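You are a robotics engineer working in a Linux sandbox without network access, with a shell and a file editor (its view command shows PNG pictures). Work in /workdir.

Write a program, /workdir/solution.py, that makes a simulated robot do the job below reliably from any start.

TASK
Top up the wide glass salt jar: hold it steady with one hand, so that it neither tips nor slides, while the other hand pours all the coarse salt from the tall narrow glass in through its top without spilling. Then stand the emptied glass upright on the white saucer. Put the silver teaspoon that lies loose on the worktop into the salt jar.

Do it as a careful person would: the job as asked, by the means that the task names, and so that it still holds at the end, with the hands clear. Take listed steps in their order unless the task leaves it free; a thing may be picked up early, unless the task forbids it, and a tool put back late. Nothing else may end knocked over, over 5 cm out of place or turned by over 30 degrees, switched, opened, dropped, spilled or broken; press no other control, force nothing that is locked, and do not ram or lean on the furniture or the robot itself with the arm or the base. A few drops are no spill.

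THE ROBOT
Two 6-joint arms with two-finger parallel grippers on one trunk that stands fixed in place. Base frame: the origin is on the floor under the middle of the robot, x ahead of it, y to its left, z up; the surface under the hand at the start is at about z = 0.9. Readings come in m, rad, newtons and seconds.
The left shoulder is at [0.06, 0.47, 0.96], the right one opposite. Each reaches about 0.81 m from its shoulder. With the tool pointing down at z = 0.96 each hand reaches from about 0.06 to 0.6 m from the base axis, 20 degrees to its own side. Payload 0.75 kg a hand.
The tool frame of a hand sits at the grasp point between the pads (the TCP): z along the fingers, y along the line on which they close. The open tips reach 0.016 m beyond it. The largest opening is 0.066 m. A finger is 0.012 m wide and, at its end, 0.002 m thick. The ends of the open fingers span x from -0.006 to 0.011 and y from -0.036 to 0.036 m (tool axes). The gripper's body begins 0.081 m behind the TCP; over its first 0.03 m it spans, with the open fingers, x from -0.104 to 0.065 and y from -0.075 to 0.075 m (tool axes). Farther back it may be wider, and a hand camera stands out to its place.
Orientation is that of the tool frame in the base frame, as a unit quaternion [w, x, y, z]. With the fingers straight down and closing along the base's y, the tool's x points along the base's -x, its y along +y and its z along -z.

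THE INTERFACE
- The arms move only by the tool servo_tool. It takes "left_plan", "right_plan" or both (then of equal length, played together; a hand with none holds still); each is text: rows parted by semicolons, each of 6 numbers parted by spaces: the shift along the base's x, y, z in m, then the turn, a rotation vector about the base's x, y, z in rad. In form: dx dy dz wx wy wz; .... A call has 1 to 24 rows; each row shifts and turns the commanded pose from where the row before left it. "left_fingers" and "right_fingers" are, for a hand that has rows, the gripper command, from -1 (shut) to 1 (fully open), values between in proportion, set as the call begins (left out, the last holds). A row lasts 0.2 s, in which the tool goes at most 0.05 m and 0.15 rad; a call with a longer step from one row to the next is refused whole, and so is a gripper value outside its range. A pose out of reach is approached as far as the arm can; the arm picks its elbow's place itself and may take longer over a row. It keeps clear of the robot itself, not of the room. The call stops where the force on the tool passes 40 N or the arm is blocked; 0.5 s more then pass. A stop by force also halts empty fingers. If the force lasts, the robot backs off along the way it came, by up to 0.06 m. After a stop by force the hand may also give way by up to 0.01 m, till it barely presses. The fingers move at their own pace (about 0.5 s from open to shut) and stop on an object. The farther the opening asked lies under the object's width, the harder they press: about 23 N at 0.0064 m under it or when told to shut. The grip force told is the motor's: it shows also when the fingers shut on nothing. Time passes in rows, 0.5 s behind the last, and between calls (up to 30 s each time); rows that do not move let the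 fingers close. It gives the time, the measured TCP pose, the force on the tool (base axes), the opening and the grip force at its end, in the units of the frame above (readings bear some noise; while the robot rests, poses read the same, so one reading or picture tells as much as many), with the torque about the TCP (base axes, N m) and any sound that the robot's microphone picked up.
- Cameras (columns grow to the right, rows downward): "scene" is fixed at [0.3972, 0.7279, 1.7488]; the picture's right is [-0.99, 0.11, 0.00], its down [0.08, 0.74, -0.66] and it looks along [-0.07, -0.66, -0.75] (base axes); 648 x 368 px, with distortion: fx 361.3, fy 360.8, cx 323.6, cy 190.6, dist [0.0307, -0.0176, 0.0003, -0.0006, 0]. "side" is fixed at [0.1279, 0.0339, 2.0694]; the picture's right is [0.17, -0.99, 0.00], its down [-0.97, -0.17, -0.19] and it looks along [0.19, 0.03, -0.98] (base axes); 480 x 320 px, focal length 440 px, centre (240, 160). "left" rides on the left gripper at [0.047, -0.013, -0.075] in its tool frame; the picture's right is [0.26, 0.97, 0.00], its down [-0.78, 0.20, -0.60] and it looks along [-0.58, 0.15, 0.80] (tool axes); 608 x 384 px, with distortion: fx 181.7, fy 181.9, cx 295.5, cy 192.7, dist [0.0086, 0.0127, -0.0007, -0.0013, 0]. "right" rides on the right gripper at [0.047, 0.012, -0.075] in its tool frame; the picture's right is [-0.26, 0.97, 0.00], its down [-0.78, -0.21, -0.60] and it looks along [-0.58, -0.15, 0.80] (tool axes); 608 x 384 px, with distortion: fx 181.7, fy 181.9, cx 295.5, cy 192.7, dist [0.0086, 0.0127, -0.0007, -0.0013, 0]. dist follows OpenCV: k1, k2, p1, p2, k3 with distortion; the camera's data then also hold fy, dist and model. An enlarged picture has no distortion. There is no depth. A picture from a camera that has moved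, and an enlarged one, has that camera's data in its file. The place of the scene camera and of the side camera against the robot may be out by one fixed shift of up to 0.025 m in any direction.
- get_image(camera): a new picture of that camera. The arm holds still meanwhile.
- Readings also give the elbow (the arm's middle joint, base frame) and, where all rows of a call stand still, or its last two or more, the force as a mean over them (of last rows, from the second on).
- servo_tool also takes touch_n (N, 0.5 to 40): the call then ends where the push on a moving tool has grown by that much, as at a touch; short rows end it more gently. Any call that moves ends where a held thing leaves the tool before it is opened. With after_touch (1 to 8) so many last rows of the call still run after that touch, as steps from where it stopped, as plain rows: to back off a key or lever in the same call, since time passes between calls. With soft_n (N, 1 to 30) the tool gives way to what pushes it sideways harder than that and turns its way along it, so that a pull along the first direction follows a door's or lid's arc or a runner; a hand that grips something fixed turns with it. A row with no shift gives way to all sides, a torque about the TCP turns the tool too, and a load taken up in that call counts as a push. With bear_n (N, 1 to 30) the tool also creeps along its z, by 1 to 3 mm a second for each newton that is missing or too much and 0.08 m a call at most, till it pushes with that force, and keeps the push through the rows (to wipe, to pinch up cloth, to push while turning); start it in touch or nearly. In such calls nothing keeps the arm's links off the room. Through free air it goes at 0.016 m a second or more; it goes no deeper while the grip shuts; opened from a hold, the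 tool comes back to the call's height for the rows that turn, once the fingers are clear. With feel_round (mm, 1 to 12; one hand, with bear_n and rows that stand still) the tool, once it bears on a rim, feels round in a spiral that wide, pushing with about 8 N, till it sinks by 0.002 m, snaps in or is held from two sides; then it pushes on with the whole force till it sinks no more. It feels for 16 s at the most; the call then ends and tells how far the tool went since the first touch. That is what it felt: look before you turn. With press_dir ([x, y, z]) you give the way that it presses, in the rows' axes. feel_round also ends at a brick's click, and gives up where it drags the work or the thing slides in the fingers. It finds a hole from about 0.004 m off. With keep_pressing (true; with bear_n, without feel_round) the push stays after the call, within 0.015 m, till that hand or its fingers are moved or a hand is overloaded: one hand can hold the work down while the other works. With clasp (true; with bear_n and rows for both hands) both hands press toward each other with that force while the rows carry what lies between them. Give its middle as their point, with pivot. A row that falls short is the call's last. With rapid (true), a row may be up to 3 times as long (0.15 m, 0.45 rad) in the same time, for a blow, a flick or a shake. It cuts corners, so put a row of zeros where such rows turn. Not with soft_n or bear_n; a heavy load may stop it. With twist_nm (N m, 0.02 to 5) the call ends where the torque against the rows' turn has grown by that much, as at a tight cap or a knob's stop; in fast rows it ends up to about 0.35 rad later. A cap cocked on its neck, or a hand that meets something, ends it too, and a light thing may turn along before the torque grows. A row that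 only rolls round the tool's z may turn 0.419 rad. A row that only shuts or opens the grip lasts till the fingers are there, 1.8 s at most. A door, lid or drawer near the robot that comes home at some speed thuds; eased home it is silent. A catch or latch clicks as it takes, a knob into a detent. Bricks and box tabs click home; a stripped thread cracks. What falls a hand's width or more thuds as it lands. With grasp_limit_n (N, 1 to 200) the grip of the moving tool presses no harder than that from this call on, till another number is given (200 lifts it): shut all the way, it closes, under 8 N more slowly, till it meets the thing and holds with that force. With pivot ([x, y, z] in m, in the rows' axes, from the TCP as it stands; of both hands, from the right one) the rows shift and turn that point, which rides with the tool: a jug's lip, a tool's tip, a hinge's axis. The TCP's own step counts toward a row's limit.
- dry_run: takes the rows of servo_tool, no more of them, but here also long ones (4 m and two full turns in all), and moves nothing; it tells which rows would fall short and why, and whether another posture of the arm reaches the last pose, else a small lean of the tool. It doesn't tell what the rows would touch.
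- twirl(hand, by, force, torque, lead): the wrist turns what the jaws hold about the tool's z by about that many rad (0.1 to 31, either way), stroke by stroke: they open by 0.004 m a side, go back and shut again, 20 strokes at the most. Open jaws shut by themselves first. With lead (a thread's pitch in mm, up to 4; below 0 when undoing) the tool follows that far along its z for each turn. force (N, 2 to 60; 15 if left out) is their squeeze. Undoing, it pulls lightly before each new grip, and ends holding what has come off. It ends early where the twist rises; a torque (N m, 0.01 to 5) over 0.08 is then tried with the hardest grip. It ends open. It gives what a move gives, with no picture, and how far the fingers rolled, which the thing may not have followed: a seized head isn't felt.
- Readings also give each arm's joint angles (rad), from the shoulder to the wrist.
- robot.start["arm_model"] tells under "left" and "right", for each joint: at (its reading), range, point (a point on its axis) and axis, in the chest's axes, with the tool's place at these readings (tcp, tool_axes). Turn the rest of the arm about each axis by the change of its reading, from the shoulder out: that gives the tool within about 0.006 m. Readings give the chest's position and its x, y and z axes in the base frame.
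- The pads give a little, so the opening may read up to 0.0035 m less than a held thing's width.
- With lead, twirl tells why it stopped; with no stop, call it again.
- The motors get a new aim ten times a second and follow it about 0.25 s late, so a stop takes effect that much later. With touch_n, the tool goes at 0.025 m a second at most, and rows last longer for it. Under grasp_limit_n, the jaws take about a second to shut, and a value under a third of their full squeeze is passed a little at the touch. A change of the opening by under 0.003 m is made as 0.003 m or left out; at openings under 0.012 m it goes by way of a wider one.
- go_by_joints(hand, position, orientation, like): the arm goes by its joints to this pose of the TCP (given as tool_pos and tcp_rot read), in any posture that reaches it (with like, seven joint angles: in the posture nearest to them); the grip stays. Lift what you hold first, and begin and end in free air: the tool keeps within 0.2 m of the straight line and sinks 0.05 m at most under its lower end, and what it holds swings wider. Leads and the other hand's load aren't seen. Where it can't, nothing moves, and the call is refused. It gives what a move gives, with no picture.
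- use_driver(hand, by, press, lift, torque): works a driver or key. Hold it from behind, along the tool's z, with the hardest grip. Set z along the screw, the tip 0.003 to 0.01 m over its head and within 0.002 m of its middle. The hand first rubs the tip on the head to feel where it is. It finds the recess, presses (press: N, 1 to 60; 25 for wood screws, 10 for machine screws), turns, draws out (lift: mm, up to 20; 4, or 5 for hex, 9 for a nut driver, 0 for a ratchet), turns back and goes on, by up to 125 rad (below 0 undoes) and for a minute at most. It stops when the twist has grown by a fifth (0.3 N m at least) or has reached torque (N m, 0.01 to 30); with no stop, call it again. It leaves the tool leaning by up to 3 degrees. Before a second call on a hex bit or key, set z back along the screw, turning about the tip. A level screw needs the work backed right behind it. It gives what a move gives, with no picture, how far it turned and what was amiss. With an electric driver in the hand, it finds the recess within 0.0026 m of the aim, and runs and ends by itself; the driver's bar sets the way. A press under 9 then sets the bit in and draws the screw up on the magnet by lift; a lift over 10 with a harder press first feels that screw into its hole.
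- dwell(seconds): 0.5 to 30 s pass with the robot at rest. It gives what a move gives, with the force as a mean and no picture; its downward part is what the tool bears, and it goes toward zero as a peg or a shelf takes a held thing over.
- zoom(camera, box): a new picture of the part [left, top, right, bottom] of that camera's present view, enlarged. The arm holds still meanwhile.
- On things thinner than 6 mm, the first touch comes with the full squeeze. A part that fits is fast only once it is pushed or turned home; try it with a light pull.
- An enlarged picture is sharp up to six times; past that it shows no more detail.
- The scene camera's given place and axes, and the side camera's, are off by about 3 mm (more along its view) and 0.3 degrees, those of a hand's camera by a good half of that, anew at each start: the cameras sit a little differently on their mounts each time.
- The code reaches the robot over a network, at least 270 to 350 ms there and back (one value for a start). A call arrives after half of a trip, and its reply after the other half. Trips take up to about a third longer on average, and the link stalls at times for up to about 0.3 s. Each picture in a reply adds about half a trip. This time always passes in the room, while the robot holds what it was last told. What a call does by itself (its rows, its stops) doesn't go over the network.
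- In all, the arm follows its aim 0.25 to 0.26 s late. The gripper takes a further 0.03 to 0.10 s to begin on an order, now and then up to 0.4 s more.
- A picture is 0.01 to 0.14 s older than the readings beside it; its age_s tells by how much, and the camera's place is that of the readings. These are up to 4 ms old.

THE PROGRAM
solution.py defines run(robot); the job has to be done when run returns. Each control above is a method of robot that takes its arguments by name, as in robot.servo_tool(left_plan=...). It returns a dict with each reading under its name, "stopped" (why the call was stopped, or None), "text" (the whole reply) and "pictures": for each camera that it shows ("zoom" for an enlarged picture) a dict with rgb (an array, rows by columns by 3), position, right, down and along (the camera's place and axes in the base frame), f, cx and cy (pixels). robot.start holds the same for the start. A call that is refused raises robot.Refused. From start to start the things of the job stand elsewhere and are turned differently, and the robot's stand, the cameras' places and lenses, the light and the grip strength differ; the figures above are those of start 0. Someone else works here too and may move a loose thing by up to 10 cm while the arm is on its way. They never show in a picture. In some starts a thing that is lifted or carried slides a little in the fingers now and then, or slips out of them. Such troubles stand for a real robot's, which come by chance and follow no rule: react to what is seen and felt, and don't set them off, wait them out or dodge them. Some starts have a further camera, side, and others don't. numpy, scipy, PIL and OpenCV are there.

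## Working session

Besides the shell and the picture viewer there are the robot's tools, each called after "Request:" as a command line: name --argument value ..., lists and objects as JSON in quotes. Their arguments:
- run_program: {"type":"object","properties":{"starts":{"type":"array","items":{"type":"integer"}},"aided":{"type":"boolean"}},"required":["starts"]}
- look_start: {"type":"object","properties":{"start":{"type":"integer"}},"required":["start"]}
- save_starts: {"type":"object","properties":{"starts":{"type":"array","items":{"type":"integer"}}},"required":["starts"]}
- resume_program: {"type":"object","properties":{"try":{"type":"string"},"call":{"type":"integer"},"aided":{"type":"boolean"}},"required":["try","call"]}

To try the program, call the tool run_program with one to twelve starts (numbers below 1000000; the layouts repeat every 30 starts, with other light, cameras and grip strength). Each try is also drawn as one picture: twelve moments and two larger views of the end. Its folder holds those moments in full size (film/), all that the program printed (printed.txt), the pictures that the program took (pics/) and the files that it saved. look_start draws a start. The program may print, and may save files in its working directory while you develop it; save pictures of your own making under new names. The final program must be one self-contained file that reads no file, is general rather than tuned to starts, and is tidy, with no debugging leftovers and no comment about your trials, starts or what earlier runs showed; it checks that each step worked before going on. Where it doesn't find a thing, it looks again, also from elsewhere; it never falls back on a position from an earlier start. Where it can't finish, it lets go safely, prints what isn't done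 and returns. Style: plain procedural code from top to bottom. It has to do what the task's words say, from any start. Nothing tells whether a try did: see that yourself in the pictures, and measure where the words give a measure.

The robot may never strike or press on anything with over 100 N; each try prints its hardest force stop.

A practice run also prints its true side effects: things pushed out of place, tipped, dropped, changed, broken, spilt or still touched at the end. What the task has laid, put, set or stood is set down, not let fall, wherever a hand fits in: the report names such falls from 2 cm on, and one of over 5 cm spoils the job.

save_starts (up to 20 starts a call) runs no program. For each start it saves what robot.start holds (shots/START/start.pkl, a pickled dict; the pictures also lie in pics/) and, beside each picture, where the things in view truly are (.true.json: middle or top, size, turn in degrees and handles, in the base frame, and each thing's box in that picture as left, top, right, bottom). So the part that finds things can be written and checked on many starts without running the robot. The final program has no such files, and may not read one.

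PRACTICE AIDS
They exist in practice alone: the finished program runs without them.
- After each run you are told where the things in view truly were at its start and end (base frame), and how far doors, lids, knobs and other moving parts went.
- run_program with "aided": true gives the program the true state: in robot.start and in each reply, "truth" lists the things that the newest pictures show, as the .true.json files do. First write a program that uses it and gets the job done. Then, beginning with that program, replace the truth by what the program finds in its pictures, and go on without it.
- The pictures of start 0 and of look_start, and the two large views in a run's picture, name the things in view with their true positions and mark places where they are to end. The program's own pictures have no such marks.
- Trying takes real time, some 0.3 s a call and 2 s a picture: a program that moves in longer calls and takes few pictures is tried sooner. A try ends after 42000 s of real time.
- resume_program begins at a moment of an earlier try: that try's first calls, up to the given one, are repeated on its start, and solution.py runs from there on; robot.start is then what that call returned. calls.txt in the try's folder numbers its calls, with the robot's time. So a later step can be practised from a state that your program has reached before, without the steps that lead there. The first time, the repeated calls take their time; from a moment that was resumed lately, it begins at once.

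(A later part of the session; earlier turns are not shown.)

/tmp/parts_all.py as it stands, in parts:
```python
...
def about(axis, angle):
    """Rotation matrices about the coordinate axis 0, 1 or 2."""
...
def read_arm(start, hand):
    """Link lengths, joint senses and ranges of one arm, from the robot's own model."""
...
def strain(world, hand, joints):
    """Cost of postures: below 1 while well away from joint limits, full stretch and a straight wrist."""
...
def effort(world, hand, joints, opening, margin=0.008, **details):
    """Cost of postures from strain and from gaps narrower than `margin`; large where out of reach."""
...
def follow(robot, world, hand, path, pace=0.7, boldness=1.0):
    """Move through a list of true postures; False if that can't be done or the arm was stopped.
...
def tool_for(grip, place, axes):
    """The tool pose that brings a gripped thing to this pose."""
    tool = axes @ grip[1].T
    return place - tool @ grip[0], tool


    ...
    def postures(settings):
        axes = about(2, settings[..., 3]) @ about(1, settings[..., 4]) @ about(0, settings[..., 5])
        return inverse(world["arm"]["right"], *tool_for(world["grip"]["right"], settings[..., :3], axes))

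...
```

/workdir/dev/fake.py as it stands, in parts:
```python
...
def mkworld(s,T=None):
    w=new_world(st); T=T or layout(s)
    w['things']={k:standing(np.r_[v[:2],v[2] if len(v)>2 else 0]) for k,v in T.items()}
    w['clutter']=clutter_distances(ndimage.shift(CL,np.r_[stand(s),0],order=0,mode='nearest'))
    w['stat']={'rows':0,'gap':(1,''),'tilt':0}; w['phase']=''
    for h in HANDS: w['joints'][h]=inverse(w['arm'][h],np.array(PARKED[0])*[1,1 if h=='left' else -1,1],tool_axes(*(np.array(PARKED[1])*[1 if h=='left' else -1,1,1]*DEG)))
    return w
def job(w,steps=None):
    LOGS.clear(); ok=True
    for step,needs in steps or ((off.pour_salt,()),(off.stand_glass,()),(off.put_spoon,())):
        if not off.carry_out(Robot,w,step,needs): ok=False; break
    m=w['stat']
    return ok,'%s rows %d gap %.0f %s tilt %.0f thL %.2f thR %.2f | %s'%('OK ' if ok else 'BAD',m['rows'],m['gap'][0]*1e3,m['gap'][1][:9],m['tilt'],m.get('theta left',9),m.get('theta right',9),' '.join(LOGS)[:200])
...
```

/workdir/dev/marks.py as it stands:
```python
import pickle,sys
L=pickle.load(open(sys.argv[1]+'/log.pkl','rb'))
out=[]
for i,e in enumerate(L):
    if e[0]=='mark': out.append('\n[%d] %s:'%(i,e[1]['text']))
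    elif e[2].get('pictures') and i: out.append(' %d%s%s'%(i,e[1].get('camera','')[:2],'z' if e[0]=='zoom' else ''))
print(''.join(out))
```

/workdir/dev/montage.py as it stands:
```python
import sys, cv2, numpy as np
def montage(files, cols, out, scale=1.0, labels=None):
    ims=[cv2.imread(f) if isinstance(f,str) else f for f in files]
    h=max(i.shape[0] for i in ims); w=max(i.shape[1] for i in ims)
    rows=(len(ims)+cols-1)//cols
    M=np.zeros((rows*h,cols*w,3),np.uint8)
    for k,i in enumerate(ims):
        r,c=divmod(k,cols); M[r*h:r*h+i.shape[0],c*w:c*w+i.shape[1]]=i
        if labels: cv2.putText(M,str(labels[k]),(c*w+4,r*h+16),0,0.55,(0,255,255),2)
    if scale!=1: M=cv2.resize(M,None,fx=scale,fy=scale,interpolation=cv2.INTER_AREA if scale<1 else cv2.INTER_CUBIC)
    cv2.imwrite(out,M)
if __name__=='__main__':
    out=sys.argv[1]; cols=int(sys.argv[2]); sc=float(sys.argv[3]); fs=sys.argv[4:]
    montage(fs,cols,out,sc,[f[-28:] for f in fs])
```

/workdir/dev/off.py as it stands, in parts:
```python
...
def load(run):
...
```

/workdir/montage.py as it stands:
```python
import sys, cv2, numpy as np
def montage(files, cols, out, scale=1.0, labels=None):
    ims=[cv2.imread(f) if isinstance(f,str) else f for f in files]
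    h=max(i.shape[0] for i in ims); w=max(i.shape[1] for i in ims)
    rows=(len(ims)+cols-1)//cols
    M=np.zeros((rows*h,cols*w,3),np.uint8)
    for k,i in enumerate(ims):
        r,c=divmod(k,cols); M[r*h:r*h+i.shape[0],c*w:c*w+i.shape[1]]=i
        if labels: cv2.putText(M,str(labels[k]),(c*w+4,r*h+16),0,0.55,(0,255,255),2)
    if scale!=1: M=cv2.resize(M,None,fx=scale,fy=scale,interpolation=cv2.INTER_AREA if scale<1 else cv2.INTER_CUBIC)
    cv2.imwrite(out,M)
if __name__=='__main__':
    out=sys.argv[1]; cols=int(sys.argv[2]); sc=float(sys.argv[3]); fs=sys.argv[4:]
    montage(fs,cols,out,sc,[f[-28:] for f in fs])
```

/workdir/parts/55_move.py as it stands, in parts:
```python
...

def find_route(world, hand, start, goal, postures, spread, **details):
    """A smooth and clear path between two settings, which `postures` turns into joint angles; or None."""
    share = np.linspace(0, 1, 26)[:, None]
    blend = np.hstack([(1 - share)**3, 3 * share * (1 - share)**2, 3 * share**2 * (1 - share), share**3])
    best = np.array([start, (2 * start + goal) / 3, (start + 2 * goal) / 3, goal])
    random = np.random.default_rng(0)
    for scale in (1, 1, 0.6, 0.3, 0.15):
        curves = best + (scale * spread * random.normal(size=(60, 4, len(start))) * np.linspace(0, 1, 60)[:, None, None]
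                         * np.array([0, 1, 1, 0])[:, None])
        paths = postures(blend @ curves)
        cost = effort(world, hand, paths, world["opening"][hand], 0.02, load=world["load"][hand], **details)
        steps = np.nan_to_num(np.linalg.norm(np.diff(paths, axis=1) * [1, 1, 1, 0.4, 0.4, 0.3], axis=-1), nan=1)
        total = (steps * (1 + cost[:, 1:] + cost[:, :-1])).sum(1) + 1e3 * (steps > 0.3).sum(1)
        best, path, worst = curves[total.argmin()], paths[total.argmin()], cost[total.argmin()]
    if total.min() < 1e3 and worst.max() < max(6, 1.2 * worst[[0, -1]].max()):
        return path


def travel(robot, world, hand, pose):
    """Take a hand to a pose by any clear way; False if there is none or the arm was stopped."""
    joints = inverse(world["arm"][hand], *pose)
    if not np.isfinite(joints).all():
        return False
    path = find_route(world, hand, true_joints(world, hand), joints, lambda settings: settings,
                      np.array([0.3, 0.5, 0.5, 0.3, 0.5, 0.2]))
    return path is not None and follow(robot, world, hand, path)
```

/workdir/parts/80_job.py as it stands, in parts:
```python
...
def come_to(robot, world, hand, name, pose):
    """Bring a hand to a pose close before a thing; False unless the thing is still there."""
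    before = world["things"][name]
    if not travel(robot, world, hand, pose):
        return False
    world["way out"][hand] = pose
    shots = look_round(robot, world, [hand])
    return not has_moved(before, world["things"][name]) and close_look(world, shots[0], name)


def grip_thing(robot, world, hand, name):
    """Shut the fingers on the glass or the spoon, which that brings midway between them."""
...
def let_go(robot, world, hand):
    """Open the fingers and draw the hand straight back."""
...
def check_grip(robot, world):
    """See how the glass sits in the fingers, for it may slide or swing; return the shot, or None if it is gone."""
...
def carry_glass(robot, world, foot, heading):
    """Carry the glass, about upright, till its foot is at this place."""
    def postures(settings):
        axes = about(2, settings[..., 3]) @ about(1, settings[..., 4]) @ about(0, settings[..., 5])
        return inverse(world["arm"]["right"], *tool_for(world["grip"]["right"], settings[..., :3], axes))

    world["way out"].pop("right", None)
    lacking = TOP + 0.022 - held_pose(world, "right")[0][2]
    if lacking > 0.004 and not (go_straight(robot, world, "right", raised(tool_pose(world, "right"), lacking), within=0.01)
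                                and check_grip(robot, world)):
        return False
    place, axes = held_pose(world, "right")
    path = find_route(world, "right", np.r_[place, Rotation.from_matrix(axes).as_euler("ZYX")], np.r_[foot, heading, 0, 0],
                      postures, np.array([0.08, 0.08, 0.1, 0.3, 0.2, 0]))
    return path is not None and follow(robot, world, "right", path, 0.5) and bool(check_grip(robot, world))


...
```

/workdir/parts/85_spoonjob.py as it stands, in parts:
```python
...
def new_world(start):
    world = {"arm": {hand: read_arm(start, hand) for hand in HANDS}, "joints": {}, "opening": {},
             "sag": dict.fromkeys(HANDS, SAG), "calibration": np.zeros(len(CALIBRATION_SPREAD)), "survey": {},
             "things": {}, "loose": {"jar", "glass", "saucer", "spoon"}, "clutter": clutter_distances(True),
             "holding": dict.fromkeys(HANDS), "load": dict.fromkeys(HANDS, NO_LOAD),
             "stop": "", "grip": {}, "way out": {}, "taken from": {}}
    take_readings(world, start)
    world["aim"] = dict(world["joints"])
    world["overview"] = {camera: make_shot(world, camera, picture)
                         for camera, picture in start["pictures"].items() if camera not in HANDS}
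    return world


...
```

```bash
cd /workdir/dev && cat off.py layouts.py | head -60; cat > f5.py <<'EOF'
from fake import *
import fake
orig=off.find_route
def fr(world,hand,start,goal,postures,spread,**d):
    r=orig(world,hand,start,goal,postures,spread,**d)
    if r is None:
        print('NO ROUTE',world['phase'],np.round(start,3),np.round(goal,3), 'holding',world['holding'])
        sh=np.linspace(0,1,11)[:,None]
        p=postures(start+sh*(goal-start))
        print(np.round(p,2)); print(np.round(effort(world,hand,p,world['opening'][hand],0.02,load=world['load'][hand]),1)); print(np.round(strain(world,hand,p),1))
        print({k:np.round(v[0],3) for k,v in world['things'].items()})
        raise SystemExit
    return r
off.find_route=fr
print(job(mkworld(int(sys.argv[1]))))
EOF
python3 f5.py 5; python3 f5.py 27
```

```text
import pickle, sys, glob, time
sys.path.insert(0,'/workdir')
src=''.join(open(f).read() for f in sorted(glob.glob('/workdir/parts/*.py')))
open('/tmp/parts_all.py','w').write(src)
exec(compile(src,'/tmp/parts_all.py','exec'))
from montage import montage
np.set_printoptions(precision=2,suppress=True,linewidth=200)
NAMES={'salt jar':'jar','beer glass':'glass','saucer':'saucer','long teaspoon':'spoon'}
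class R_: pass
def load(run):
    if not run.startswith('/'): run='/workdir/runs/'+run.split('/')[-1]
    L=pickle.load(open(run+'/log.pkl','rb'))
    world=new_world(L[0][2])
    shots={}; T={}
    for i,e in enumerate(L):
        n,k,r=e[:3]
        if 'time' in r: take_readings(world,r)
        T={**T,**{NAMES[t['name']]:t for t in r.get('truth',[]) if t['name'] in NAMES}}
        for c,p in r.get('pictures',{}).items():
            s=make_shot(world,k.get('camera',c),p); s['rgb']=np.asarray(p['rgb']); s['zoomed']=c=='zoom'; s['truth']=T; s['snap']=e[3]; s['index']=i
            shots[i if i else c]=s
    if 'calibration' in L[-1][3]: world['calibration']=L[-1][3]['calibration']
    return L,world,shots
def ring(c,r,z,n=48):
    return np.r_[c[:2],0]+r*heading_vector(np.arange(n)*2*np.pi/n)+z*UP
def dots(im,shot,pose,P,col,sc):
    for u in to_pixels(shot,pose,np.asarray(P)):
        if u[0]>-100: cv2.circle(im,tuple(np.rint(((u+0.5)*sc-0.5)*16).astype(int)),12,col,-1,cv2.LINE_AA,4)
def canvas(shot,sc=1,gam=0.7):
    im=np.ascontiguousarray((255*(shot['rgb'][...,::-1]/255.)**gam).astype(np.uint8))
    return cv2.resize(im,None,fx=sc,fy=sc,interpolation=cv2.INTER_CUBIC)
def overlay(world,shot,sc=1,gam=0.7):
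    im=canvas(shot,sc,gam); pose=camera_pose(world,shot)
    for k,t in shot['truth'].items():
        c=np.array(t['centre'])
        if k=='jar': P=np.vstack([ring(c,0.061,c[2]+0.06),ring(c,0.063,c[2]-0.059)])
        if k=='glass': P=np.vstack([ring(c,0.031,c[2]+0.0625,24),ring(c,0.026,c[2]-0.0625,24)])
        if k=='saucer': P=ring(c,0.062,c[2]+0.007)
        if k=='spoon': P=c+np.linspace(-0.0675,0.0675,10)[:,None]*heading_vector(np.array(t['yaw']*DEG))
        dots(im,shot,pose,P,(0,0,255),sc)
    for h in HANDS:
        _,_,p,R=forward(world['arm'][h],shot['joints'][h]+world['calibration'][OFFSETS[h]]); g=shot['opening'][h]/2+0.001
        dots(im,shot,pose,carry_points((p,R),np.array([[x,s*g,0.016] for x in (-0.004,0.007) for s in (-1,1)])),(0,255,0),sc)
    return im
import pickle, json, glob, numpy as np
NAMES={'salt jar':'jar','beer glass':'glass','saucer':'saucer','long teaspoon':'spoon'}
def layout(s):
    T={}
    for f in glob.glob(f'/workdir/shots/{s}/pics/*.true.json'):
        for t in json.load(open(f))['things']:
            if t['name'] in NAMES: T[NAMES[t['name']]]=np.array(t['centre'][:2]+([np.radians(t['yaw'])] if t['name']=='long teaspoon' else []))
    return T
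if __name__=='__main__':
    for s in range(30):
        T=layout(s); R=np.array([0.06,-0.47]); Lf=np.array([0.06,0.47])
        print(s,{k:v.round(2).tolist() for k,v in T.items()},'R-jar %.2f R-glass %.2f R-saucer %.2f L-jar %.2f'%tuple(np.linalg.norm(T[k]-b) if k in T else 0 for k,b in (('jar',R),('glass',R),('saucer',R),('jar',Lf))))
NO ROUTE carry_glass [ 0.27 -0.17  0.93  2.35  0.    0.02] [ 0.41 -0.29  0.94 -0.65  0.    0.  ] holding {'left': None, 'right': 'glass'}
[[ 0.46  0.28  1.9   1.05  1.58 -2.23]
 [ 0.38  0.15  2.09  1.18  1.39 -2.21]
 [ 0.33  0.02  2.26  1.33  1.2  -2.19]
 [ 0.33 -0.12  2.42  1.52  0.97 -2.18]
 [ 0.4  -0.24  2.53  1.79  0.69 -2.2 ]
 [ 0.56 -0.32  2.6   2.35  0.38 -2.5 ]
 [ 0.75 -0.32  2.59 -2.54  0.33  2.66]
 [ 0.91 -0.24  2.52 -1.85  0.62  2.22]
 [ 0.99 -0.12  2.38 -1.55  0.91  2.15]
 [ 1.    0.03  2.21 -1.35  1.15  2.14]
 [ 0.95  0.17  2.   -1.2   1.37  2.14]]
[0.7 0.6 0.5 0.4 0.4 1.  1.7 0.9 0.8 0.7 0.6]
[0.  0.  0.  0.  0.  0.3 0.6 0.  0.  0.  0. ]
{'jar': array([ 0.3 , -0.05,  0.9 ]), 'saucer': array([ 0.41, -0.29,  0.9 ]), 'spoon': array([0.51, 0.16, 0.9 ])}
NO ROUTE carry_glass [ 0.32  0.18  0.93  1.31 -0.    0.02] [ 0.35 -0.28  0.94 -0.79  0.    0.  ] holding {'left': None, 'right': 'glass'}
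[[ 1.14  0.65  1.36  2.48  0.28 -2.52]
 [ 1.18  0.52  1.59 -2.91  0.34  2.96]
 [ 1.23  0.43  1.75 -2.4   0.5   2.55]
 [ 1.28  0.36  1.85 -2.1   0.68  2.37]
 [ 1.32  0.32  1.92 -1.88  0.88  2.28]
 [ 1.34  0.29  1.95 -1.71  1.06  2.24]
 [ 1.35  0.28  1.97 -1.58  1.23  2.23]
 [ 1.33  0.27  1.98 -1.46  1.38  2.23]
 [ 1.29  0.26  1.98 -1.35  1.51  2.25]
 [ 1.23  0.26  1.98 -1.26  1.62  2.27]
 [ 1.14  0.25  1.98 -1.18  1.71  2.3 ]]
[2.  9.4 0.5 0.4 0.4 0.3 0.3 0.2 0.6 0.7 0.6]
[1.3 8.8 0.  0.  0.  0.  0.  0.  0.  0.  0. ]
{'jar': array([0.43, 0.22, 0.9 ]), 'saucer': array([ 0.35, -0.28,  0.9 ]), 'spoon': array([0.33, 0.36, 0.9 ])}
```

```bash
cd /workdir && python3 - <<'EOF'
import re
p='parts/55_move.py'; s=open(p).read()
old=s[s.index('    random = np.random.default_rng(0)'):s.index('def travel(')]
new='''    random, free = np.random.default_rng(0), np.linspace(0, 1, 60)[:, None, None] * np.array([0, 1, 1, 0])[:, None]
    for scales in ((1, 1), (2, 2, 2, 1), (3, 3, 3, 3, 2, 1)):
        for scale in scales + (0.6, 0.3, 0.15):
            curves = best + scale * spread * free * random.normal(size=(60, 4, len(start)))
            paths = postures(blend @ curves)
            cost = effort(world, hand, paths, world["opening"][hand], 0.02, load=world["load"][hand])
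            steps = np.nan_to_num(np.linalg.norm(np.diff(paths, axis=1) * [1, 1, 1, 0.4, 0.4, 0.3], axis=-1), nan=1)
            total = (steps * (1 + cost[:, 1:] + cost[:, :-1])).sum(1) + 1e3 * (steps > 0.3).sum(1)
            best, path, worst = curves[total.argmin()], paths[total.argmin()], cost[total.argmin()]
        if total.min() < 1e3 and worst.max() < max(6, 1.2 * worst[[0, -1]].max()):
            return path


'''
s=s.replace(old,new).replace('postures, spread, **details):','postures, spread):')
open(p,'w').write(s)
EOF
cd dev && (python3 fake.py 5 & python3 fake.py 27; wait); python3 -c "
from off import *
st=pickle.load(open('/workdir/shots/0/start.pkl','rb')); print(read_arm(st,'right'))"
```

```text
5 OK  rows 572 gap 12 lay_spoon tilt 7 thL 0.82 thR 0.95 | g4 h90 p24 way[135, 1, 13, 1] sp a-51 p90 in2 24s
27 OK  rows 775 gap 6 take_spoo tilt 10 thL 0.82 thR 0.30 | g13 h112 p12 way[75, 1, 0, 1] carry_glass! carry_glass! carry_glass! sp a-43 p75 in2 46s
{'used': [0, 1, 3, 4, 5, 6], 'sense': array([1., 1., 1., 1., 1., 1.]), 'shoulder': array([ 0.06, -0.47,  0.96]), 'upper': np.float64(0.3058238872292352), 'fore': np.float64(0.30003729768147164), 'hand': np.float64(0.19980530523487128), 'bend': np.float64(0.19592901424497083), 'range': array([[-3.05,  3.05],
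       [-1.82,  1.22],
       [ 0.03,  3.11],
       [-3.05,  3.05],
       [-1.83,  2.2 ],
       [-3.05,  3.05]])}
```

```bash
cd /workdir && python3 - <<'EOF'
p='parts/80_job.py'; s=open(p).read()
s=s.replace('''    return path is not None and follow(robot, world, "right", path, 0.5) and bool(check_grip(robot, world))
''','''    if path is not None:
        arrived = follow(robot, world, "right", path, 0.5)
    else:
        arrived = world["poured"] and travel(robot, world, "right", tool_for(world["grip"]["right"], foot, about(2, heading)))
    return arrived and bool(check_grip(robot, world))
''').replace('"""Carry the glass, about upright, till its foot is at this place."""','"""Carry the glass till its foot is at this place: about upright, unless it is empty and there is no such way."""')
s=s.replace('''        return False
    let_go(robot, world, "left")
    return True


def bring_glass_over''','''        return False
    world["poured"] = True
    let_go(robot, world, "left")
    return True


def bring_glass_over''')
open(p,'w').write(s)
p='parts/85_spoonjob.py'; s=open(p).read()
s=s.replace('"stop": "", "grip"','"poured": False, "stop": "", "grip"')
open(p,'w').write(s)
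EOF
cd dev && python3 fake.py 27; cd .. && ./build.sh
```

```text
27 OK  rows 544 gap 6 take_spoo tilt 75 thL 0.92 thR 0.30 | g13 h112 p12 way[75, 1, 0, 1] sp a-43 p75 in2 27s
1543 solution.py
```

Request:
run_program --starts '[1,19,2,5,27]' --aided true

```text
start 1: the program ran to its end; ended at 369 s after 142 calls; force stops 0; side effects: none; picture: runs/009_start1/film.png
truly, at the start (base frame, m): salt jar middle [0.335, 0.172, 0.959], turned 21.0 degrees; beer glass middle [0.499, -0.251, 0.963], turned 30.0 degrees; saucer middle [0.298, -0.284, 0.907], turned 60.0 degrees; long teaspoon middle [0.385, 0.362, 0.904], turned -63.0 degrees; oven function knob middle [0.262, -0.623, 0.8], turned to 0.0 degrees (shut 0.0, open 180.0); dishwasher start button middle [0.238, -0.359, 0.783], slid to -0.0 (shut 0.0, open 0.002); washer programme dial middle [0.192, 0.641, 0.793], turned to 0.0 degrees (shut 0.0, open 270.0); oven temperature knob middle [0.262, -0.693, 0.8], turned to 0.0 degrees (shut 0.0, open 275.0); slotted turner middle [0.635, -0.475, 0.951], turned -49.0 degrees; dishwasher half load button middle [0.238, -0.261, 0.783], slid to -0.0 (shut 0.0, open 0.002); saucepan middle [0.451, -0.802, 0.967], turned 75.0 degrees
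truly, at the end (base frame, m): salt jar middle [0.337, 0.175, 0.959], turned 20.0 degrees; beer glass middle [0.3, -0.282, 0.969], turned 24.0 degrees; saucer middle [0.298, -0.284, 0.907], turned 60.0 degrees; long teaspoon middle [0.344, 0.171, 0.983], turned -152.0 degrees; dishwasher delay button middle [0.238, -0.224, 0.783], slid to -0.0 (shut 0.0, open 0.002); dishwasher half load button middle [0.238, -0.261, 0.783], slid to -0.0 (shut 0.0, open 0.002); dishwasher power button middle [0.238, 0.113, 0.783], slid to -0.0 (shut 0.0, open 0.002); dishwasher start button middle [0.238, -0.359, 0.783], slid to -0.0 (shut 0.0, open 0.002); dishwasher eco button middle [0.238, 0.069, 0.783], slid to -0.0 (shut 0.0, open 0.002); dishwasher auto button middle [0.238, 0.037, 0.783], slid to -0.0 (shut 0.0, open 0.002); dishwasher quick button middle [0.238, -0.027, 0.783], slid to -0.0 (shut 0.0, open 0.002); dishwasher intensive button middle [0.238, 0.005, 0.783], slid to -0.0 (shut 0.0, open 0.002)
truly, parts that move: oven function knob turns from 0 (shut) to 180 (open) degrees: 0 at the start, 0 to 0 on the way, 0 at the end; dishwasher start button slides from 0 (shut) to 2 (open) mm: -0 at the start, -0 to -0 on the way, -0 at the end; washer programme dial turns from 0 (shut) to 270 (open) degrees: 0 at the start, 0 to 0 on the way, 0 at the end; oven temperature knob turns from 0 (shut) to 275 (open) degrees: 0 at the start, 0 to 0 on the way, 0 at the end; dishwasher half load button slides from 0 (shut) to 2 (open) mm: -0 at the start, -0 to -0 on the way, -0 at the end; dishwasher power button slides from 0 (shut) to 2 (open) mm: -0 at the start, -0 to -0 on the way, -0 at the end; dishwasher eco button slides from 0 (shut) to 2 (open) mm: -0 at the start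, -0 to -0 on the way, -0 at the end; dishwasher auto button slides from 0 (shut) to 2 (open) mm: -0 at the start, -0 to -0 on the way, -0 at the end
Done: the salt is in the jar, the glass on the saucer and the teaspoon in the jar.

start 19: the program ran to its end; ended at 475 s after 209 calls; force stops 0; side effects: teaspoon on the floor; picture: runs/009_start19/film.png
truly, at the start (base frame, m): salt jar middle [0.534, -0.089, 0.959], turned 86.0 degrees; beer glass middle [0.547, -0.208, 0.963], turned 1.0 degrees; saucer middle [0.355, -0.179, 0.907], turned -2.0 degrees; long teaspoon middle [0.323, 0.219, 0.904], turned 106.0 degrees; dishwasher start button middle [0.288, -0.409, 0.783], slid to -0.0 (shut 0.0, open 0.002); washer extra rinse button middle [0.25, 0.462, 0.776], slid to -0.0 (shut 0.0, open 0.002); washer temperature button middle [0.25, 0.496, 0.776], slid to -0.0 (shut 0.0, open 0.002); washer spin speed button middle [0.25, 0.428, 0.776], slid to -0.0 (shut 0.0, open 0.002); washer programme dial middle [0.242, 0.59, 0.793], turned to 0.0 degrees (shut 0.0, open 270.0); washer start button middle [0.25, 0.333, 0.776], slid to -0.0 (shut 0.0, open 0.002); dishwasher delay button middle [0.288, -0.274, 0.783], slid to -0.0 (shut 0.0, open 0.002)
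truly, at the end (base frame, m): salt jar middle [0.534, -0.089, 0.959], turned 87.0 degrees; beer glass middle [0.357, -0.18, 0.969], turned -29.0 degrees; saucer middle [0.355, -0.179, 0.907], turned -2.0 degrees; long teaspoon middle [0.155, 0.345, 0.004], turned -43.0 degrees; washer start button middle [0.25, 0.333, 0.776], slid to -0.0 (shut 0.0, open 0.002); dishwasher delay button middle [0.288, -0.274, 0.783], slid to -0.0 (shut 0.0, open 0.002); dishwasher half load button middle [0.288, -0.311, 0.783], slid to -0.0 (shut 0.0, open 0.002); dishwasher quick button middle [0.288, -0.077, 0.783], slid to -0.0 (shut 0.0, open 0.002); dishwasher power button middle [0.288, 0.063, 0.783], slid to -0.0 (shut 0.0, open 0.002); dishwasher intensive button middle [0.288, -0.045, 0.783], slid to -0.0 (shut 0.0, open 0.002); washer spin speed button middle [0.25, 0.428, 0.776], slid to -0.0 (shut 0.0, open 0.002); dishwasher eco button middle [0.288, 0.019, 0.783], slid to -0.0 (shut 0.0, open 0.002); dishwasher auto button middle [0.288, -0.013, 0.783], slid to -0.0 (shut 0.0, open 0.002); dishwasher start button middle [0.288, -0.409, 0.783], slid to -0.0 (shut 0.0, open 0.002); washer extra rinse button middle [0.25, 0.462, 0.776], slid to -0.0 (shut 0.0, open 0.002); washer temperature button middle [0.25, 0.496, 0.776], slid to -0.0 (shut 0.0, open 0.002)
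truly, parts that move: dishwasher start button slides from 0 (shut) to 2 (open) mm: -0 at the start, -0 to -0 on the way, -0 at the end; washer extra rinse button slides from 0 (shut) to 2 (open) mm: -0 at the start, -0 to -0 on the way, -0 at the end; washer temperature button slides from 0 (shut) to 2 (open) mm: -0 at the start, -0 to -0 on the way, -0 at the end; washer spin speed button slides from 0 (shut) to 2 (open) mm: -0 at the start, -0 to -0 on the way, -0 at the end; washer programme dial turns from 0 (shut) to 270 (open) degrees: 0 at the start, 0 to 0 on the way, 0 at the end; washer start button slides from 0 (shut) to 2 (open) mm: -0 at the start, -0 to -0 on the way, -0 at the end; dishwasher delay button slides from 0 (shut) to 2 (open) mm: -0 at the start, -0 to -0 on the way, -0 at the end; dishwasher power button slides from 0 (shut) to 2 (open) mm: -0 at the start, -0 to -0 on the way, -0 at the end
  [218] take_spoon -> False
  [219] put_spoon -> False
  [241] close_look spoon -> False
  [242] come_to left spoon -> False
  [243] take_spoon -> False
  [244] put_spoon -> False
  [264] close_look spoon -> False
  [265] come_to left spoon -> False
  [266] take_spoon -> False
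  [267] put_spoon -> False
Not done: put the teaspoon into the jar

start 2: the program ran to its end; ended at 272 s after 102 calls; force stops 0; side effects: none; picture: runs/009_start2/film.png
truly, at the start (base frame, m): salt jar middle [0.517, 0.174, 0.959], turned 51.0 degrees; beer glass middle [0.602, -0.208, 0.963], turned -125.0 degrees; saucer middle [0.372, -0.179, 0.907], turned 149.0 degrees; long teaspoon middle [0.373, 0.292, 0.904], turned 113.0 degrees; washer spin speed button middle [0.25, 0.478, 0.776], slid to -0.0 (shut 0.0, open 0.002); washer extra rinse button middle [0.25, 0.512, 0.776], slid to -0.0 (shut 0.0, open 0.002); oven function knob middle [0.312, -0.623, 0.8], turned to 0.0 degrees (shut 0.0, open 180.0); dishwasher start button middle [0.288, -0.359, 0.783], slid to -0.0 (shut 0.0, open 0.002); washer temperature button middle [0.25, 0.546, 0.776], slid to -0.0 (shut 0.0, open 0.002); washer start button middle [0.25, 0.384, 0.776], slid to -0.0 (shut 0.0, open 0.002); washer programme dial middle [0.242, 0.641, 0.793], turned to 0.0 degrees (shut 0.0, open 270.0); oven temperature knob middle [0.312, -0.693, 0.8], turned to 0.0 degrees (shut 0.0, open 275.0)
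truly, at the end (base frame, m): salt jar middle [0.517, 0.174, 0.959], turned 51.0 degrees; beer glass middle [0.602, -0.208, 0.963], turned -125.0 degrees; saucer middle [0.372, -0.179, 0.907], turned 149.0 degrees; long teaspoon middle [0.373, 0.292, 0.904], turned 113.0 degrees; dishwasher delay button middle [0.288, -0.224, 0.783], slid to -0.0 (shut 0.0, open 0.002); dishwasher half load button middle [0.288, -0.261, 0.783], slid to -0.0 (shut 0.0, open 0.002); dishwasher power button middle [0.288, 0.113, 0.783], slid to -0.0 (shut 0.0, open 0.002); dishwasher eco button middle [0.288, 0.069, 0.783], slid to -0.0 (shut 0.0, open 0.002); dishwasher start button middle [0.288, -0.359, 0.783], slid to -0.0 (shut 0.0, open 0.002); dishwasher auto button middle [0.288, 0.037, 0.783], slid to -0.0 (shut 0.0, open 0.002); dishwasher quick button middle [0.288, -0.027, 0.783], slid to -0.0 (shut 0.0, open 0.002); dishwasher intensive button middle [0.288, 0.005, 0.783], slid to -0.0 (shut 0.0, open 0.002)
truly, parts that move: washer spin speed button slides from 0 (shut) to 2 (open) mm: -0 at the start, -0 to -0 on the way, -0 at the end; washer extra rinse button slides from 0 (shut) to 2 (open) mm: -0 at the start, -0 to -0 on the way, -0 at the end; oven function knob turns from 0 (shut) to 180 (open) degrees: 0 at the start, 0 to 0 on the way, 0 at the end; dishwasher start button slides from 0 (shut) to 2 (open) mm: -0 at the start, -0 to -0 on the way, -0 at the end; washer temperature button slides from 0 (shut) to 2 (open) mm: -0 at the start, -0 to -0 on the way, -0 at the end; washer start button slides from 0 (shut) to 2 (open) mm: -0 at the start, -0 to -0 on the way, -0 at the end; washer programme dial turns from 0 (shut) to 270 (open) degrees: 0 at the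 start, 0 to 0 on the way, 0 at the end; oven temperature knob turns from 0 (shut) to 275 (open) degrees: 0 at the start, 0 to 0 on the way, 0 at the end
  [58] plan_grasp -> None
  [59] take_glass -> False
  [60] pour_salt -> False
  [66] plan_grasp -> None
  [67] take_glass -> False
  [68] pour_salt -> False
  [74] plan_grasp -> None
  [75] take_glass -> False
  [76] pour_salt -> False
  [118] plan_grasp -> None
  [119] take_glass -> False
  [120] pour_salt -> False
  [126] plan_grasp -> None
  [127] take_glass -> False
  [128] pour_salt -> False
  [134] plan_grasp -> None
  [135] take_glass -> False
  [136] pour_salt -> False
  [178] plan_grasp -> None
  [179] take_glass -> False
  [180] pour_salt -> False
Not done: pour the salt into the jar; stand the glass on the saucer; put the teaspoon into the jar

start 5: the program ran to its end; ended at 380 s after 161 calls; force stops 0; side effects: none; picture: runs/009_start5/film.png
truly, at the start (base frame, m): salt jar middle [0.297, -0.048, 0.959], turned 171.0 degrees; beer glass middle [0.544, -0.068, 0.963], turned -98.0 degrees; saucer middle [0.414, -0.292, 0.907], turned 95.0 degrees; long teaspoon middle [0.508, 0.163, 0.904], turned -20.0 degrees; washer spin speed button middle [0.2, 0.478, 0.776], slid to -0.0 (shut 0.0, open 0.002); washer extra rinse button middle [0.2, 0.512, 0.776], slid to -0.0 (shut 0.0, open 0.002); washer temperature button middle [0.2, 0.546, 0.776], slid to -0.0 (shut 0.0, open 0.002); washer start button middle [0.2, 0.384, 0.776], slid to -0.0 (shut 0.0, open 0.002); washer programme dial middle [0.192, 0.641, 0.793], turned to 0.0 degrees (shut 0.0, open 270.0); slotted turner middle [0.635, -0.475, 0.951], turned -49.0 degrees; saucepan middle [0.451, -0.802, 0.967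], turned 75.0 degrees
truly, at the end (base frame, m): salt jar middle [0.297, -0.045, 0.959], turned 170.0 degrees; beer glass middle [0.414, -0.289, 0.969], turned -134.0 degrees; saucer middle [0.414, -0.292, 0.907], turned 95.0 degrees; long teaspoon middle [0.295, -0.056, 0.977], turned 92.0 degrees; dishwasher power button middle [0.238, 0.113, 0.783], slid to -0.0 (shut 0.0, open 0.002); dishwasher delay button middle [0.238, -0.224, 0.783], slid to -0.0 (shut 0.0, open 0.002); washer start button middle [0.2, 0.384, 0.776], slid to -0.0 (shut 0.0, open 0.002); dishwasher eco button middle [0.238, 0.069, 0.783], slid to -0.0 (shut 0.0, open 0.002); dishwasher auto button middle [0.238, 0.037, 0.783], slid to -0.0 (shut 0.0, open 0.002); dishwasher quick button middle [0.238, -0.027, 0.783], slid to -0.0 (shut 0.0, open 0.002); dishwasher intensive button middle [0.238, 0.005, 0.783], slid to -0.0 (shut 0.0, open 0.002); washer spin speed button middle [0.2, 0.478, 0.776], slid to -0.0 (shut 0.0, open 0.002); washer extra rinse button middle [0.2, 0.512, 0.776], slid to -0.0 (shut 0.0, open 0.002)
truly, parts that move: washer spin speed button slides from 0 (shut) to 2 (open) mm: -0 at the start, -0 to -0 on the way, -0 at the end; washer extra rinse button slides from 0 (shut) to 2 (open) mm: -0 at the start, -0 to -0 on the way, -0 at the end; washer temperature button slides from 0 (shut) to 2 (open) mm: -0 at the start, -0 to -0 on the way, -0 at the end; washer start button slides from 0 (shut) to 2 (open) mm: -0 at the start, -0 to -0 on the way, -0 at the end; washer programme dial turns from 0 (shut) to 270 (open) degrees: 0 at the start, 0 to 0 on the way, 0 at the end; dishwasher power button slides from 0 (shut) to 2 (open) mm: -0 at the start, -0 to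 -0 on the way, -0 at the end; dishwasher eco button slides from 0 (shut) to 2 (open) mm: -0 at the start, -0 to -0 on the way, -0 at the end; dishwasher auto button slides from 0 (shut) to 2 (open) mm: -0 at the start, -0 to -0 on the way, -0 at the end
  [203] close_look spoon -> False
  [204] take_spoon -> False
  [205] put_spoon -> False
Done: the salt is in the jar, the glass on the saucer and the teaspoon in the jar.

start 27: the program ran to its end; ended at 362 s after 146 calls; force stops 0; side effects: none; picture: runs/009_start27/film.png
truly, at the start (base frame, m): salt jar middle [0.435, 0.216, 0.959], turned 43.0 degrees; beer glass middle [0.392, -0.072, 0.963], turned 20.0 degrees; saucer middle [0.355, -0.276, 0.907], turned 33.0 degrees; long teaspoon middle [0.325, 0.363, 0.904], turned 164.0 degrees; saucepan middle [0.451, -0.752, 0.967], turned 75.0 degrees; slotted turner middle [0.635, -0.425, 0.951], turned -49.0 degrees; washer programme dial middle [0.192, 0.691, 0.793], turned to 0.0 degrees (shut 0.0, open 270.0)
truly, at the end (base frame, m): salt jar middle [0.431, 0.213, 0.959], turned 36.0 degrees; beer glass middle [0.357, -0.274, 0.969], turned -33.0 degrees; saucer middle [0.355, -0.276, 0.907], turned 33.0 degrees; long teaspoon middle [0.433, 0.204, 0.974], turned 94.0 degrees; dishwasher half load button middle [0.238, -0.211, 0.783], slid to -0.0 (shut 0.0, open 0.002); dishwasher power button middle [0.238, 0.163, 0.783], slid to -0.0 (shut 0.0, open 0.002); dishwasher delay button middle [0.238, -0.174, 0.783], slid to -0.0 (shut 0.0, open 0.002); dishwasher eco button middle [0.238, 0.119, 0.783], slid to -0.0 (shut 0.0, open 0.002); dishwasher auto button middle [0.238, 0.087, 0.783], slid to -0.0 (shut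 0.0, open 0.002); dishwasher intensive button middle [0.238, 0.055, 0.783], slid to -0.0 (shut 0.0, open 0.002); dishwasher quick button middle [0.238, 0.023, 0.783], slid to -0.0 (shut 0.0, open 0.002)
truly, parts that move: washer programme dial turns from 0 (shut) to 270 (open) degrees: 0 at the start, 0 to 0 on the way, 0 at the end; tongs arm turns from 0 (shut) to 18 (open) degrees: 0.2 at the start, 0.2 to 0.2 on the way, 0.2 at the end; dishwasher start button slides from 0 (shut) to 2 (open) mm: -0 at the start, -0 to -0 on the way, -0 at the end; dishwasher delay button slides from 0 (shut) to 2 (open) mm: -0 at the start, -0 to -0 on the way, -0 at the end; dishwasher eco button slides from 0 (shut) to 2 (open) mm: -0 at the start, -0 to -0 on the way, -0 at the end; dishwasher auto button slides from 0 (shut) to 2 (open) mm: -0 at the start, -0 to -0 on the way, -0 at the end; dishwasher intensive button slides from 0 (shut) to 2 (open) mm: -0 at the start, -0 to -0 on the way, -0 at the end; dishwasher quick button slides from 0 (shut) to 2 (open) mm: -0 at the start, -0 to -0 on the way, -0 at the end
Done: the salt is in the jar, the glass on the saucer and the teaspoon in the jar.
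```

```bash
cd /workdir && python3 dev/marks.py runs/009_start19 | sed -n '1,400p' | awk 'NR>55' | cut -c1-110 | head -70; cat dev/trace.py dev/est.py | head -60
```

```text
[131] plan_pour -> [22. -1. 13.  1.]: 133ri
[134] best_of -> [ 0  0  0 18 -3] 0.77:
[135] plan_pour -> [22. -1. 13.  1.]: 137ri
[138] best_of -> [  0   0   1 -10  -8] 0.73:
[139] shows_salt -> False:
[140] plan_pour -> [22. -1. 13.  1.]: 142ri
[143] best_of -> [-1  1  0 -4 25] 0.73:
[147] tip_glass -> True:
[149] set_fingers left -> 0.0337:
[151] pour_salt -> True:
[154] travel left -> True: 155le 156scz 157siz 159ri
[160] best_of -> [ 2 -1  2 -7  3] 0.68:
[161] carry_glass -> True: 162le 163ri 164scz 165siz
[166] still_there saucer -> True:
[175] sink_to_touch right -> True:
[177] set_fingers right -> 0.0656:
[179] set_glass_down -> True: 180ri
[181] best_of -> [ 358 -180 -131] 0.61:
[182] close_look glass -> True: 183le 184scz 185siz
[186] best_of -> [ 321 -182    0] 0.26:
[187] search glass -> [ 0.3208 -0.1822  0.    ] 0.26:
[189] travel right -> True:
[190] stand_glass -> True:
[191] plan_spoon -> True:
[193] set_fingers left -> 0.0297:
[195] travel left -> True: 196le 197scz 198siz
[199] best_of -> [ 324  217 1857] 0.62:
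[200] close_look spoon -> True:
[201] come_to left spoon -> True: 203le
[204] best_of -> [ 324  217 1860] 0.64:
[205] close_look spoon -> True:
[213] sink_to_touch left -> True:
[215] set_fingers left -> 0.0121:
[216] grip_thing left spoon -> True:
[218] take_spoon -> False:
[219] put_spoon -> False:
[221] set_fingers left -> 0.0244: 223le 224ri 225scz 226siz
[227] best_of -> [ 207  313 1604] 0.18:
[228] search spoon -> [0.2071 0.3131 1.6035] 0.18:
[229] recover -> None:
[230] plan_spoon -> True:
[232] set_fingers left -> 0.0304:
[234] travel left -> True: 235le 236scz 237siz
[238] best_of -> [ 286  287 3981] 0.20:
[239] search spoon -> [0.2863 0.2869 3.9808] 0.20:
[240] best_of -> [ 338  222 1943] 0.09:
[241] close_look spoon -> False:
[242] come_to left spoon -> False:
[243] take_spoon -> False:
[244] put_spoon -> False: 246le 247ri 248scz 249siz
[250] best_of -> [ 207  314 1596] 0.18:
[251] search spoon -> [0.2075 0.3143 1.5955] 0.18:
[252] recover -> None:
[253] plan_spoon -> True:
[255] set_fingers left -> 0.0304:
[257] travel left -> True: 258le 259scz 260siz
[261] best_of -> [ 286  288 3973] 0.19:
[262] search spoon -> [0.2863 0.2881 3.9728] 0.19:
[263] best_of -> [ 317  205 1937] 0.10:
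[264] close_look spoon -> False:
[265] come_to left spoon -> False:
[266] take_spoon -> False:
[267] put_spoon -> False: 269le 270ri 271scz 272siz
[273] best_of -> [ 208  310 1588] 0.17:
[274] search spoon -> [0.2083 0.3095 1.5875] 0.17:
[276] travel left -> True: 277le
[279] travel left -> True: 280le
[282] travel left -> True: 283le
[285] travel left -> True:
[287] travel right -> True: 288ri
from off import *
np.set_printoptions(precision=4,suppress=True,linewidth=200)
L,world,shots=load(sys.argv[1]); a,b=int(sys.argv[2]),int(sys.argv[3])
T={}
for i in range(len(L)):
    n,k,r=L[i][:3]
    if 'time' in r: take_readings(world,r)
    new={NAMES[t['name']]:t for t in r.get('truth',[]) if t['name'] in NAMES}
    ch=' '.join('%s%s y%s t%s'%(q,t['centre'],t.get('yaw'),t.get('tilt')) for q,t in new.items() if q in T and (t['centre']!=T[q]['centre'] or t.get('tilt')!=T[q].get('tilt')))
    T.update(new)
    if not a<=i<b: continue
    if n=='mark':
        th=L[i][3].get('things',{})
        print(i,k['text'],*['%s%s'%(q,np.round(th[q][0][:2],4)) for q in th if q in k['text']])
    elif n=='servo_tool':
        h='left' if 'left_plan' in k else 'right'
        print(i,'t%.0f'%r['time'],h[0],k[h+'_plan'].count(';')+1,tool_pose(world,h)[0],r[h+'_contact_force'],r[h+'_opening'],ch)
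    elif ch: print(i,n,ch)
from off import *
def draw_est(world,shot,things,sc=1,gam=0.8):
    im=canvas(shot,sc,gam); pose=camera_pose(world,shot)
    for name,(p,R) in things.items():
        eye=(pose[0]-p)@R
        dots(im,shot,pose,carry_points((p,R),outline(name,eye,0)),(0,0,255),sc)
        if name=='jar': dots(im,shot,pose,np.vstack([ring(p,r,TOP+JAR_HEIGHT) for r in (0.063,0.058)]),(255,0,0),sc)
    for h in HANDS:
        _,_,p,R=forward(world['arm'][h],shot['joints'][h]+world['calibration'][OFFSETS[h]]); g=shot['opening'][h]/2+0.001
        dots(im,shot,pose,carry_points((p,R),np.array([[x,s*g,0.016] for x in (-0.004,0.007) for s in (-1,1)])),(0,255,0),sc)
    return im
def after(L,i):
    j=i+1
    while j<len(L)-1 and L[j][0]!='servo_tool': j+=1
    return L[j-1][3]['things'] if L[j-1][3] else {}
if __name__=='__main__':
    ims=[];lab=[]
    for spec in sys.argv[3:]:
        run,idx=spec.split(':'); L,world,shots=load(run)
        for i in map(int,idx.split(',')):
            ims.append(draw_est(world,shots[i],after(L,i),float(sys.argv[2]))); lab.append(i)
    montage(ims,int(sys.argv[1]),'/workdir/v/m1.png',1,lab)
```

View /workdir/runs/009_start19/film.png

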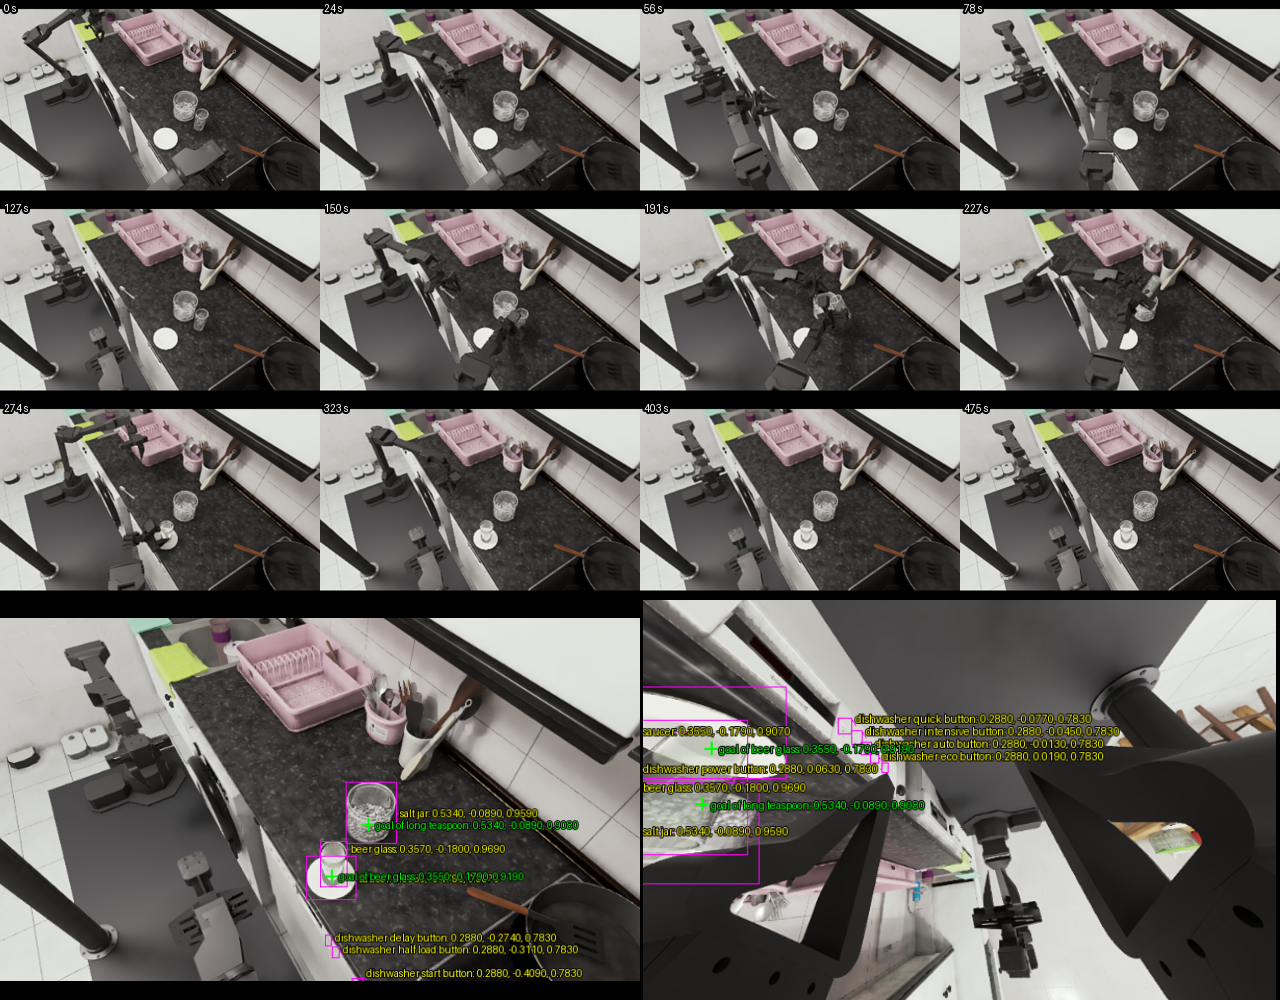

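```bash
cd /workdir/dev && python3 trace.py 009_start19 194 228; python3 - <<'EOF'
from off import *
L,world,shots=load('009_start19')
for i in (214,217,220): print(L[i][1], L[i][2]['text'][:700])
EOF
python3 est.py 2 1.0 009_start19:196,203,223
```

```text
194 t294 l 10 [0.3382 0.1672 0.9669] [12.2, -10.9, 2.3] 0.0297 
195 travel left -> True
199 best_of -> [ 324  217 1857] 0.62
200 close_look spoon -> True spoon[0.3244 0.2167]
201 come_to left spoon -> True spoon[0.3244 0.2167]
202 t298 l 5 [0.3376 0.1678 0.9393] [1.4, -1.7, 6.5] 0.0297 
204 best_of -> [ 324  217 1860] 0.64
205 close_look spoon -> True spoon[0.3239 0.2171]
206 t300 l 6 [0.3383 0.1679 0.9255] [0.9, -2.5, 6.6] 0.0297 
207 t302 l 1 [0.3386 0.1677 0.924 ] [1.8, -1.7, 7.6] 0.0297 
208 t303 l 1 [0.3387 0.1679 0.9219] [1.5, -2.5, 6.8] 0.0297 
209 t304 l 1 [0.3388 0.1676 0.9196] [1.7, -2.4, 6.9] 0.0297 
210 t305 l 1 [0.3391 0.1675 0.918 ] [2.2, -1.8, 9.6] 0.0297 
211 t306 l 1 [0.3394 0.1684 0.9174] [1.8, -1.5, 13.5] 0.0295 
212 t307 l 1 [0.3395 0.1681 0.9172] [2.4, -3.6, 17.1] 0.0293 
213 sink_to_touch left -> True
214 t308 l 1 [0.3426 0.169  0.9175] [4.4, -0.1, 10.5] 0.0121 spoon[0.325, 0.219, 0.905] y108.0 t2
215 set_fingers left -> 0.0121
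216 grip_thing left spoon -> True
217 t310 l 8 [0.3401 0.1625 0.9712] [-0.1, 2.3, -9.2] 0.0024 spoon[0.325, 0.216, 0.957] y107.0 t92
218 take_spoon -> False
219 put_spoon -> False
220 t312 l 1 [0.3404 0.1626 0.9716] [3.5, -2.3, -4.4] 0.0244 spoon[0.204, 0.233, 0.443] y-50.0 t33
221 set_fingers left -> 0.0244
222 t314 l 9 [0.3354 0.1838 1.0474] [-0.5, -0.7, -9.2] 0.0244 spoon[0.155, 0.345, 0.004] y-43.0 t0
227 best_of -> [ 207  313 1604] 0.18
{'left_plan': '0.000000 0.000000 0.000000 0.000000 0.000000 0.000000', 'left_fingers': -1.0, 'grasp_limit_n': 200} time: 308.0
left_tool_pos: [0.3402, 0.1712, 0.9156]
left_tcp_rot: [0.108, 0.594, 0.795, -0.062]
left_contact_force: [4.4, -0.1, 10.5]
left_mean force: [3.38, -0.94, 12.31]
left_ft_torque: [0.32, 0.17, -0.11]
left_opening: 0.0121
left_finger_force: 32.6
left_joint angles: [0.77, 0.133, 0.0, 1.925, 0.127, 0.859, -0.588]
left_elbow: [0.1311, 0.4009, 1.25]
right_tool_pos: [0.0675, -0.2113, 1.0769]
right_tcp_rot: [0.17, -0.68, 0.695, 0.163]
right_contact_force: [-0.4, 2.9, 0.1]
right_mean force: [0.28, 3.82, 0.42]
right_ft_torque: [-0.08, -0.02, -0.03]
right_opening: 0.0656
right_finger_force: 0.0
right_joint angles: [1.545, -0.641, 0.0, 2.15, -0.003, 1.159, -0.005]
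right_elbow: [0.056, -0.6021, 
{'left_plan': '0.005878 -0.005575 0.022476 -0.030928 -0.034189 0.000606; -0.000312 -0.000284 0.009849 -0.003683 -0.004558 -0.000512; -0.000682 -0.000224 0.010227 0.002099 0.000954 -0.000741; -0.000688 -0.000232 0.010219 0.002053 0.000996 -0.000719; -0.000694 -0.000239 0.010210 0.002007 0.001039 -0.000700; -0.000469 -0.000160 0.006803 0.001316 0.000714 -0.000454; -0.000238 -0.000078 0.003401 0.000652 0.000362 -0.000222; 0.000000 0.000000 0.000000 0.000000 0.000000 0.000000'} time: 310.4
left_tool_pos: [0.3388, 0.1658, 0.9687]
left_tcp_rot: [0.105, 0.597, 0.793, -0.063]
left_contact_force: [-0.1, 2.3, -9.2]
left_ft_torque: [-0.37, -0.3, 0.03]
left_opening: 0.0024
left_finger_force: 32.9
left_joint angles: [0.784, 0.075, 0.0, 1.808, 0.11, 1.033, -0.555]
left_elbow: [0.1181, 0.4122, 1.255]
right_tool_pos: [0.0675, -0.2115, 1.077]
right_tcp_rot: [0.17, -0.68, 0.695, 0.163]
right_contact_force: [0.8, 3.8, 0.3]
right_ft_torque: [-0.09, -0.01, -0.01]
right_opening: 0.0656
right_finger_force: 0.1
right_joint angles: [1.545, -0.642, 0.0, 2.15, -0.003, 1.159, -0.005]
right_elbow: [0.056, -0.6021, 1.2361]
left joints allow a turn about the tool's z of: [2.443, -3.491]
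ches
{'left_plan': '0.000000 0.000000 0.000000 0.000000 0.000000 0.000000', 'left_fingers': -0.2727272727272727, 'grasp_limit_n': 200} time: 311.6
left_tool_pos: [0.3389, 0.1656, 0.9692]
left_tcp_rot: [0.107, 0.598, 0.792, -0.061]
left_contact_force: [3.5, -2.3, -4.4]
left_mean force: [2.01, -0.21, -6.06]
left_ft_torque: [0.07, 0.17, -0.04]
left_opening: 0.0244
left_finger_force: 0.1
left_joint angles: [0.785, 0.075, 0.0, 1.806, 0.106, 1.035, -0.553]
left_elbow: [0.1181, 0.4122, 1.255]
right_tool_pos: [0.0675, -0.2115, 1.0771]
right_tcp_rot: [0.17, -0.68, 0.695, 0.163]
right_contact_force: [-0.4, 3.1, 0.5]
right_mean force: [0.38, 3.39, 0.57]
right_ft_torque: [-0.08, -0.02, 0.02]
right_opening: 0.0656
right_finger_force: 0.0
right_joint angles: [1.545, -0.642, 0.0, 2.15, -0.003, 1.159, -0.005]
right_elbow: [0.056, -0.6021, 
```

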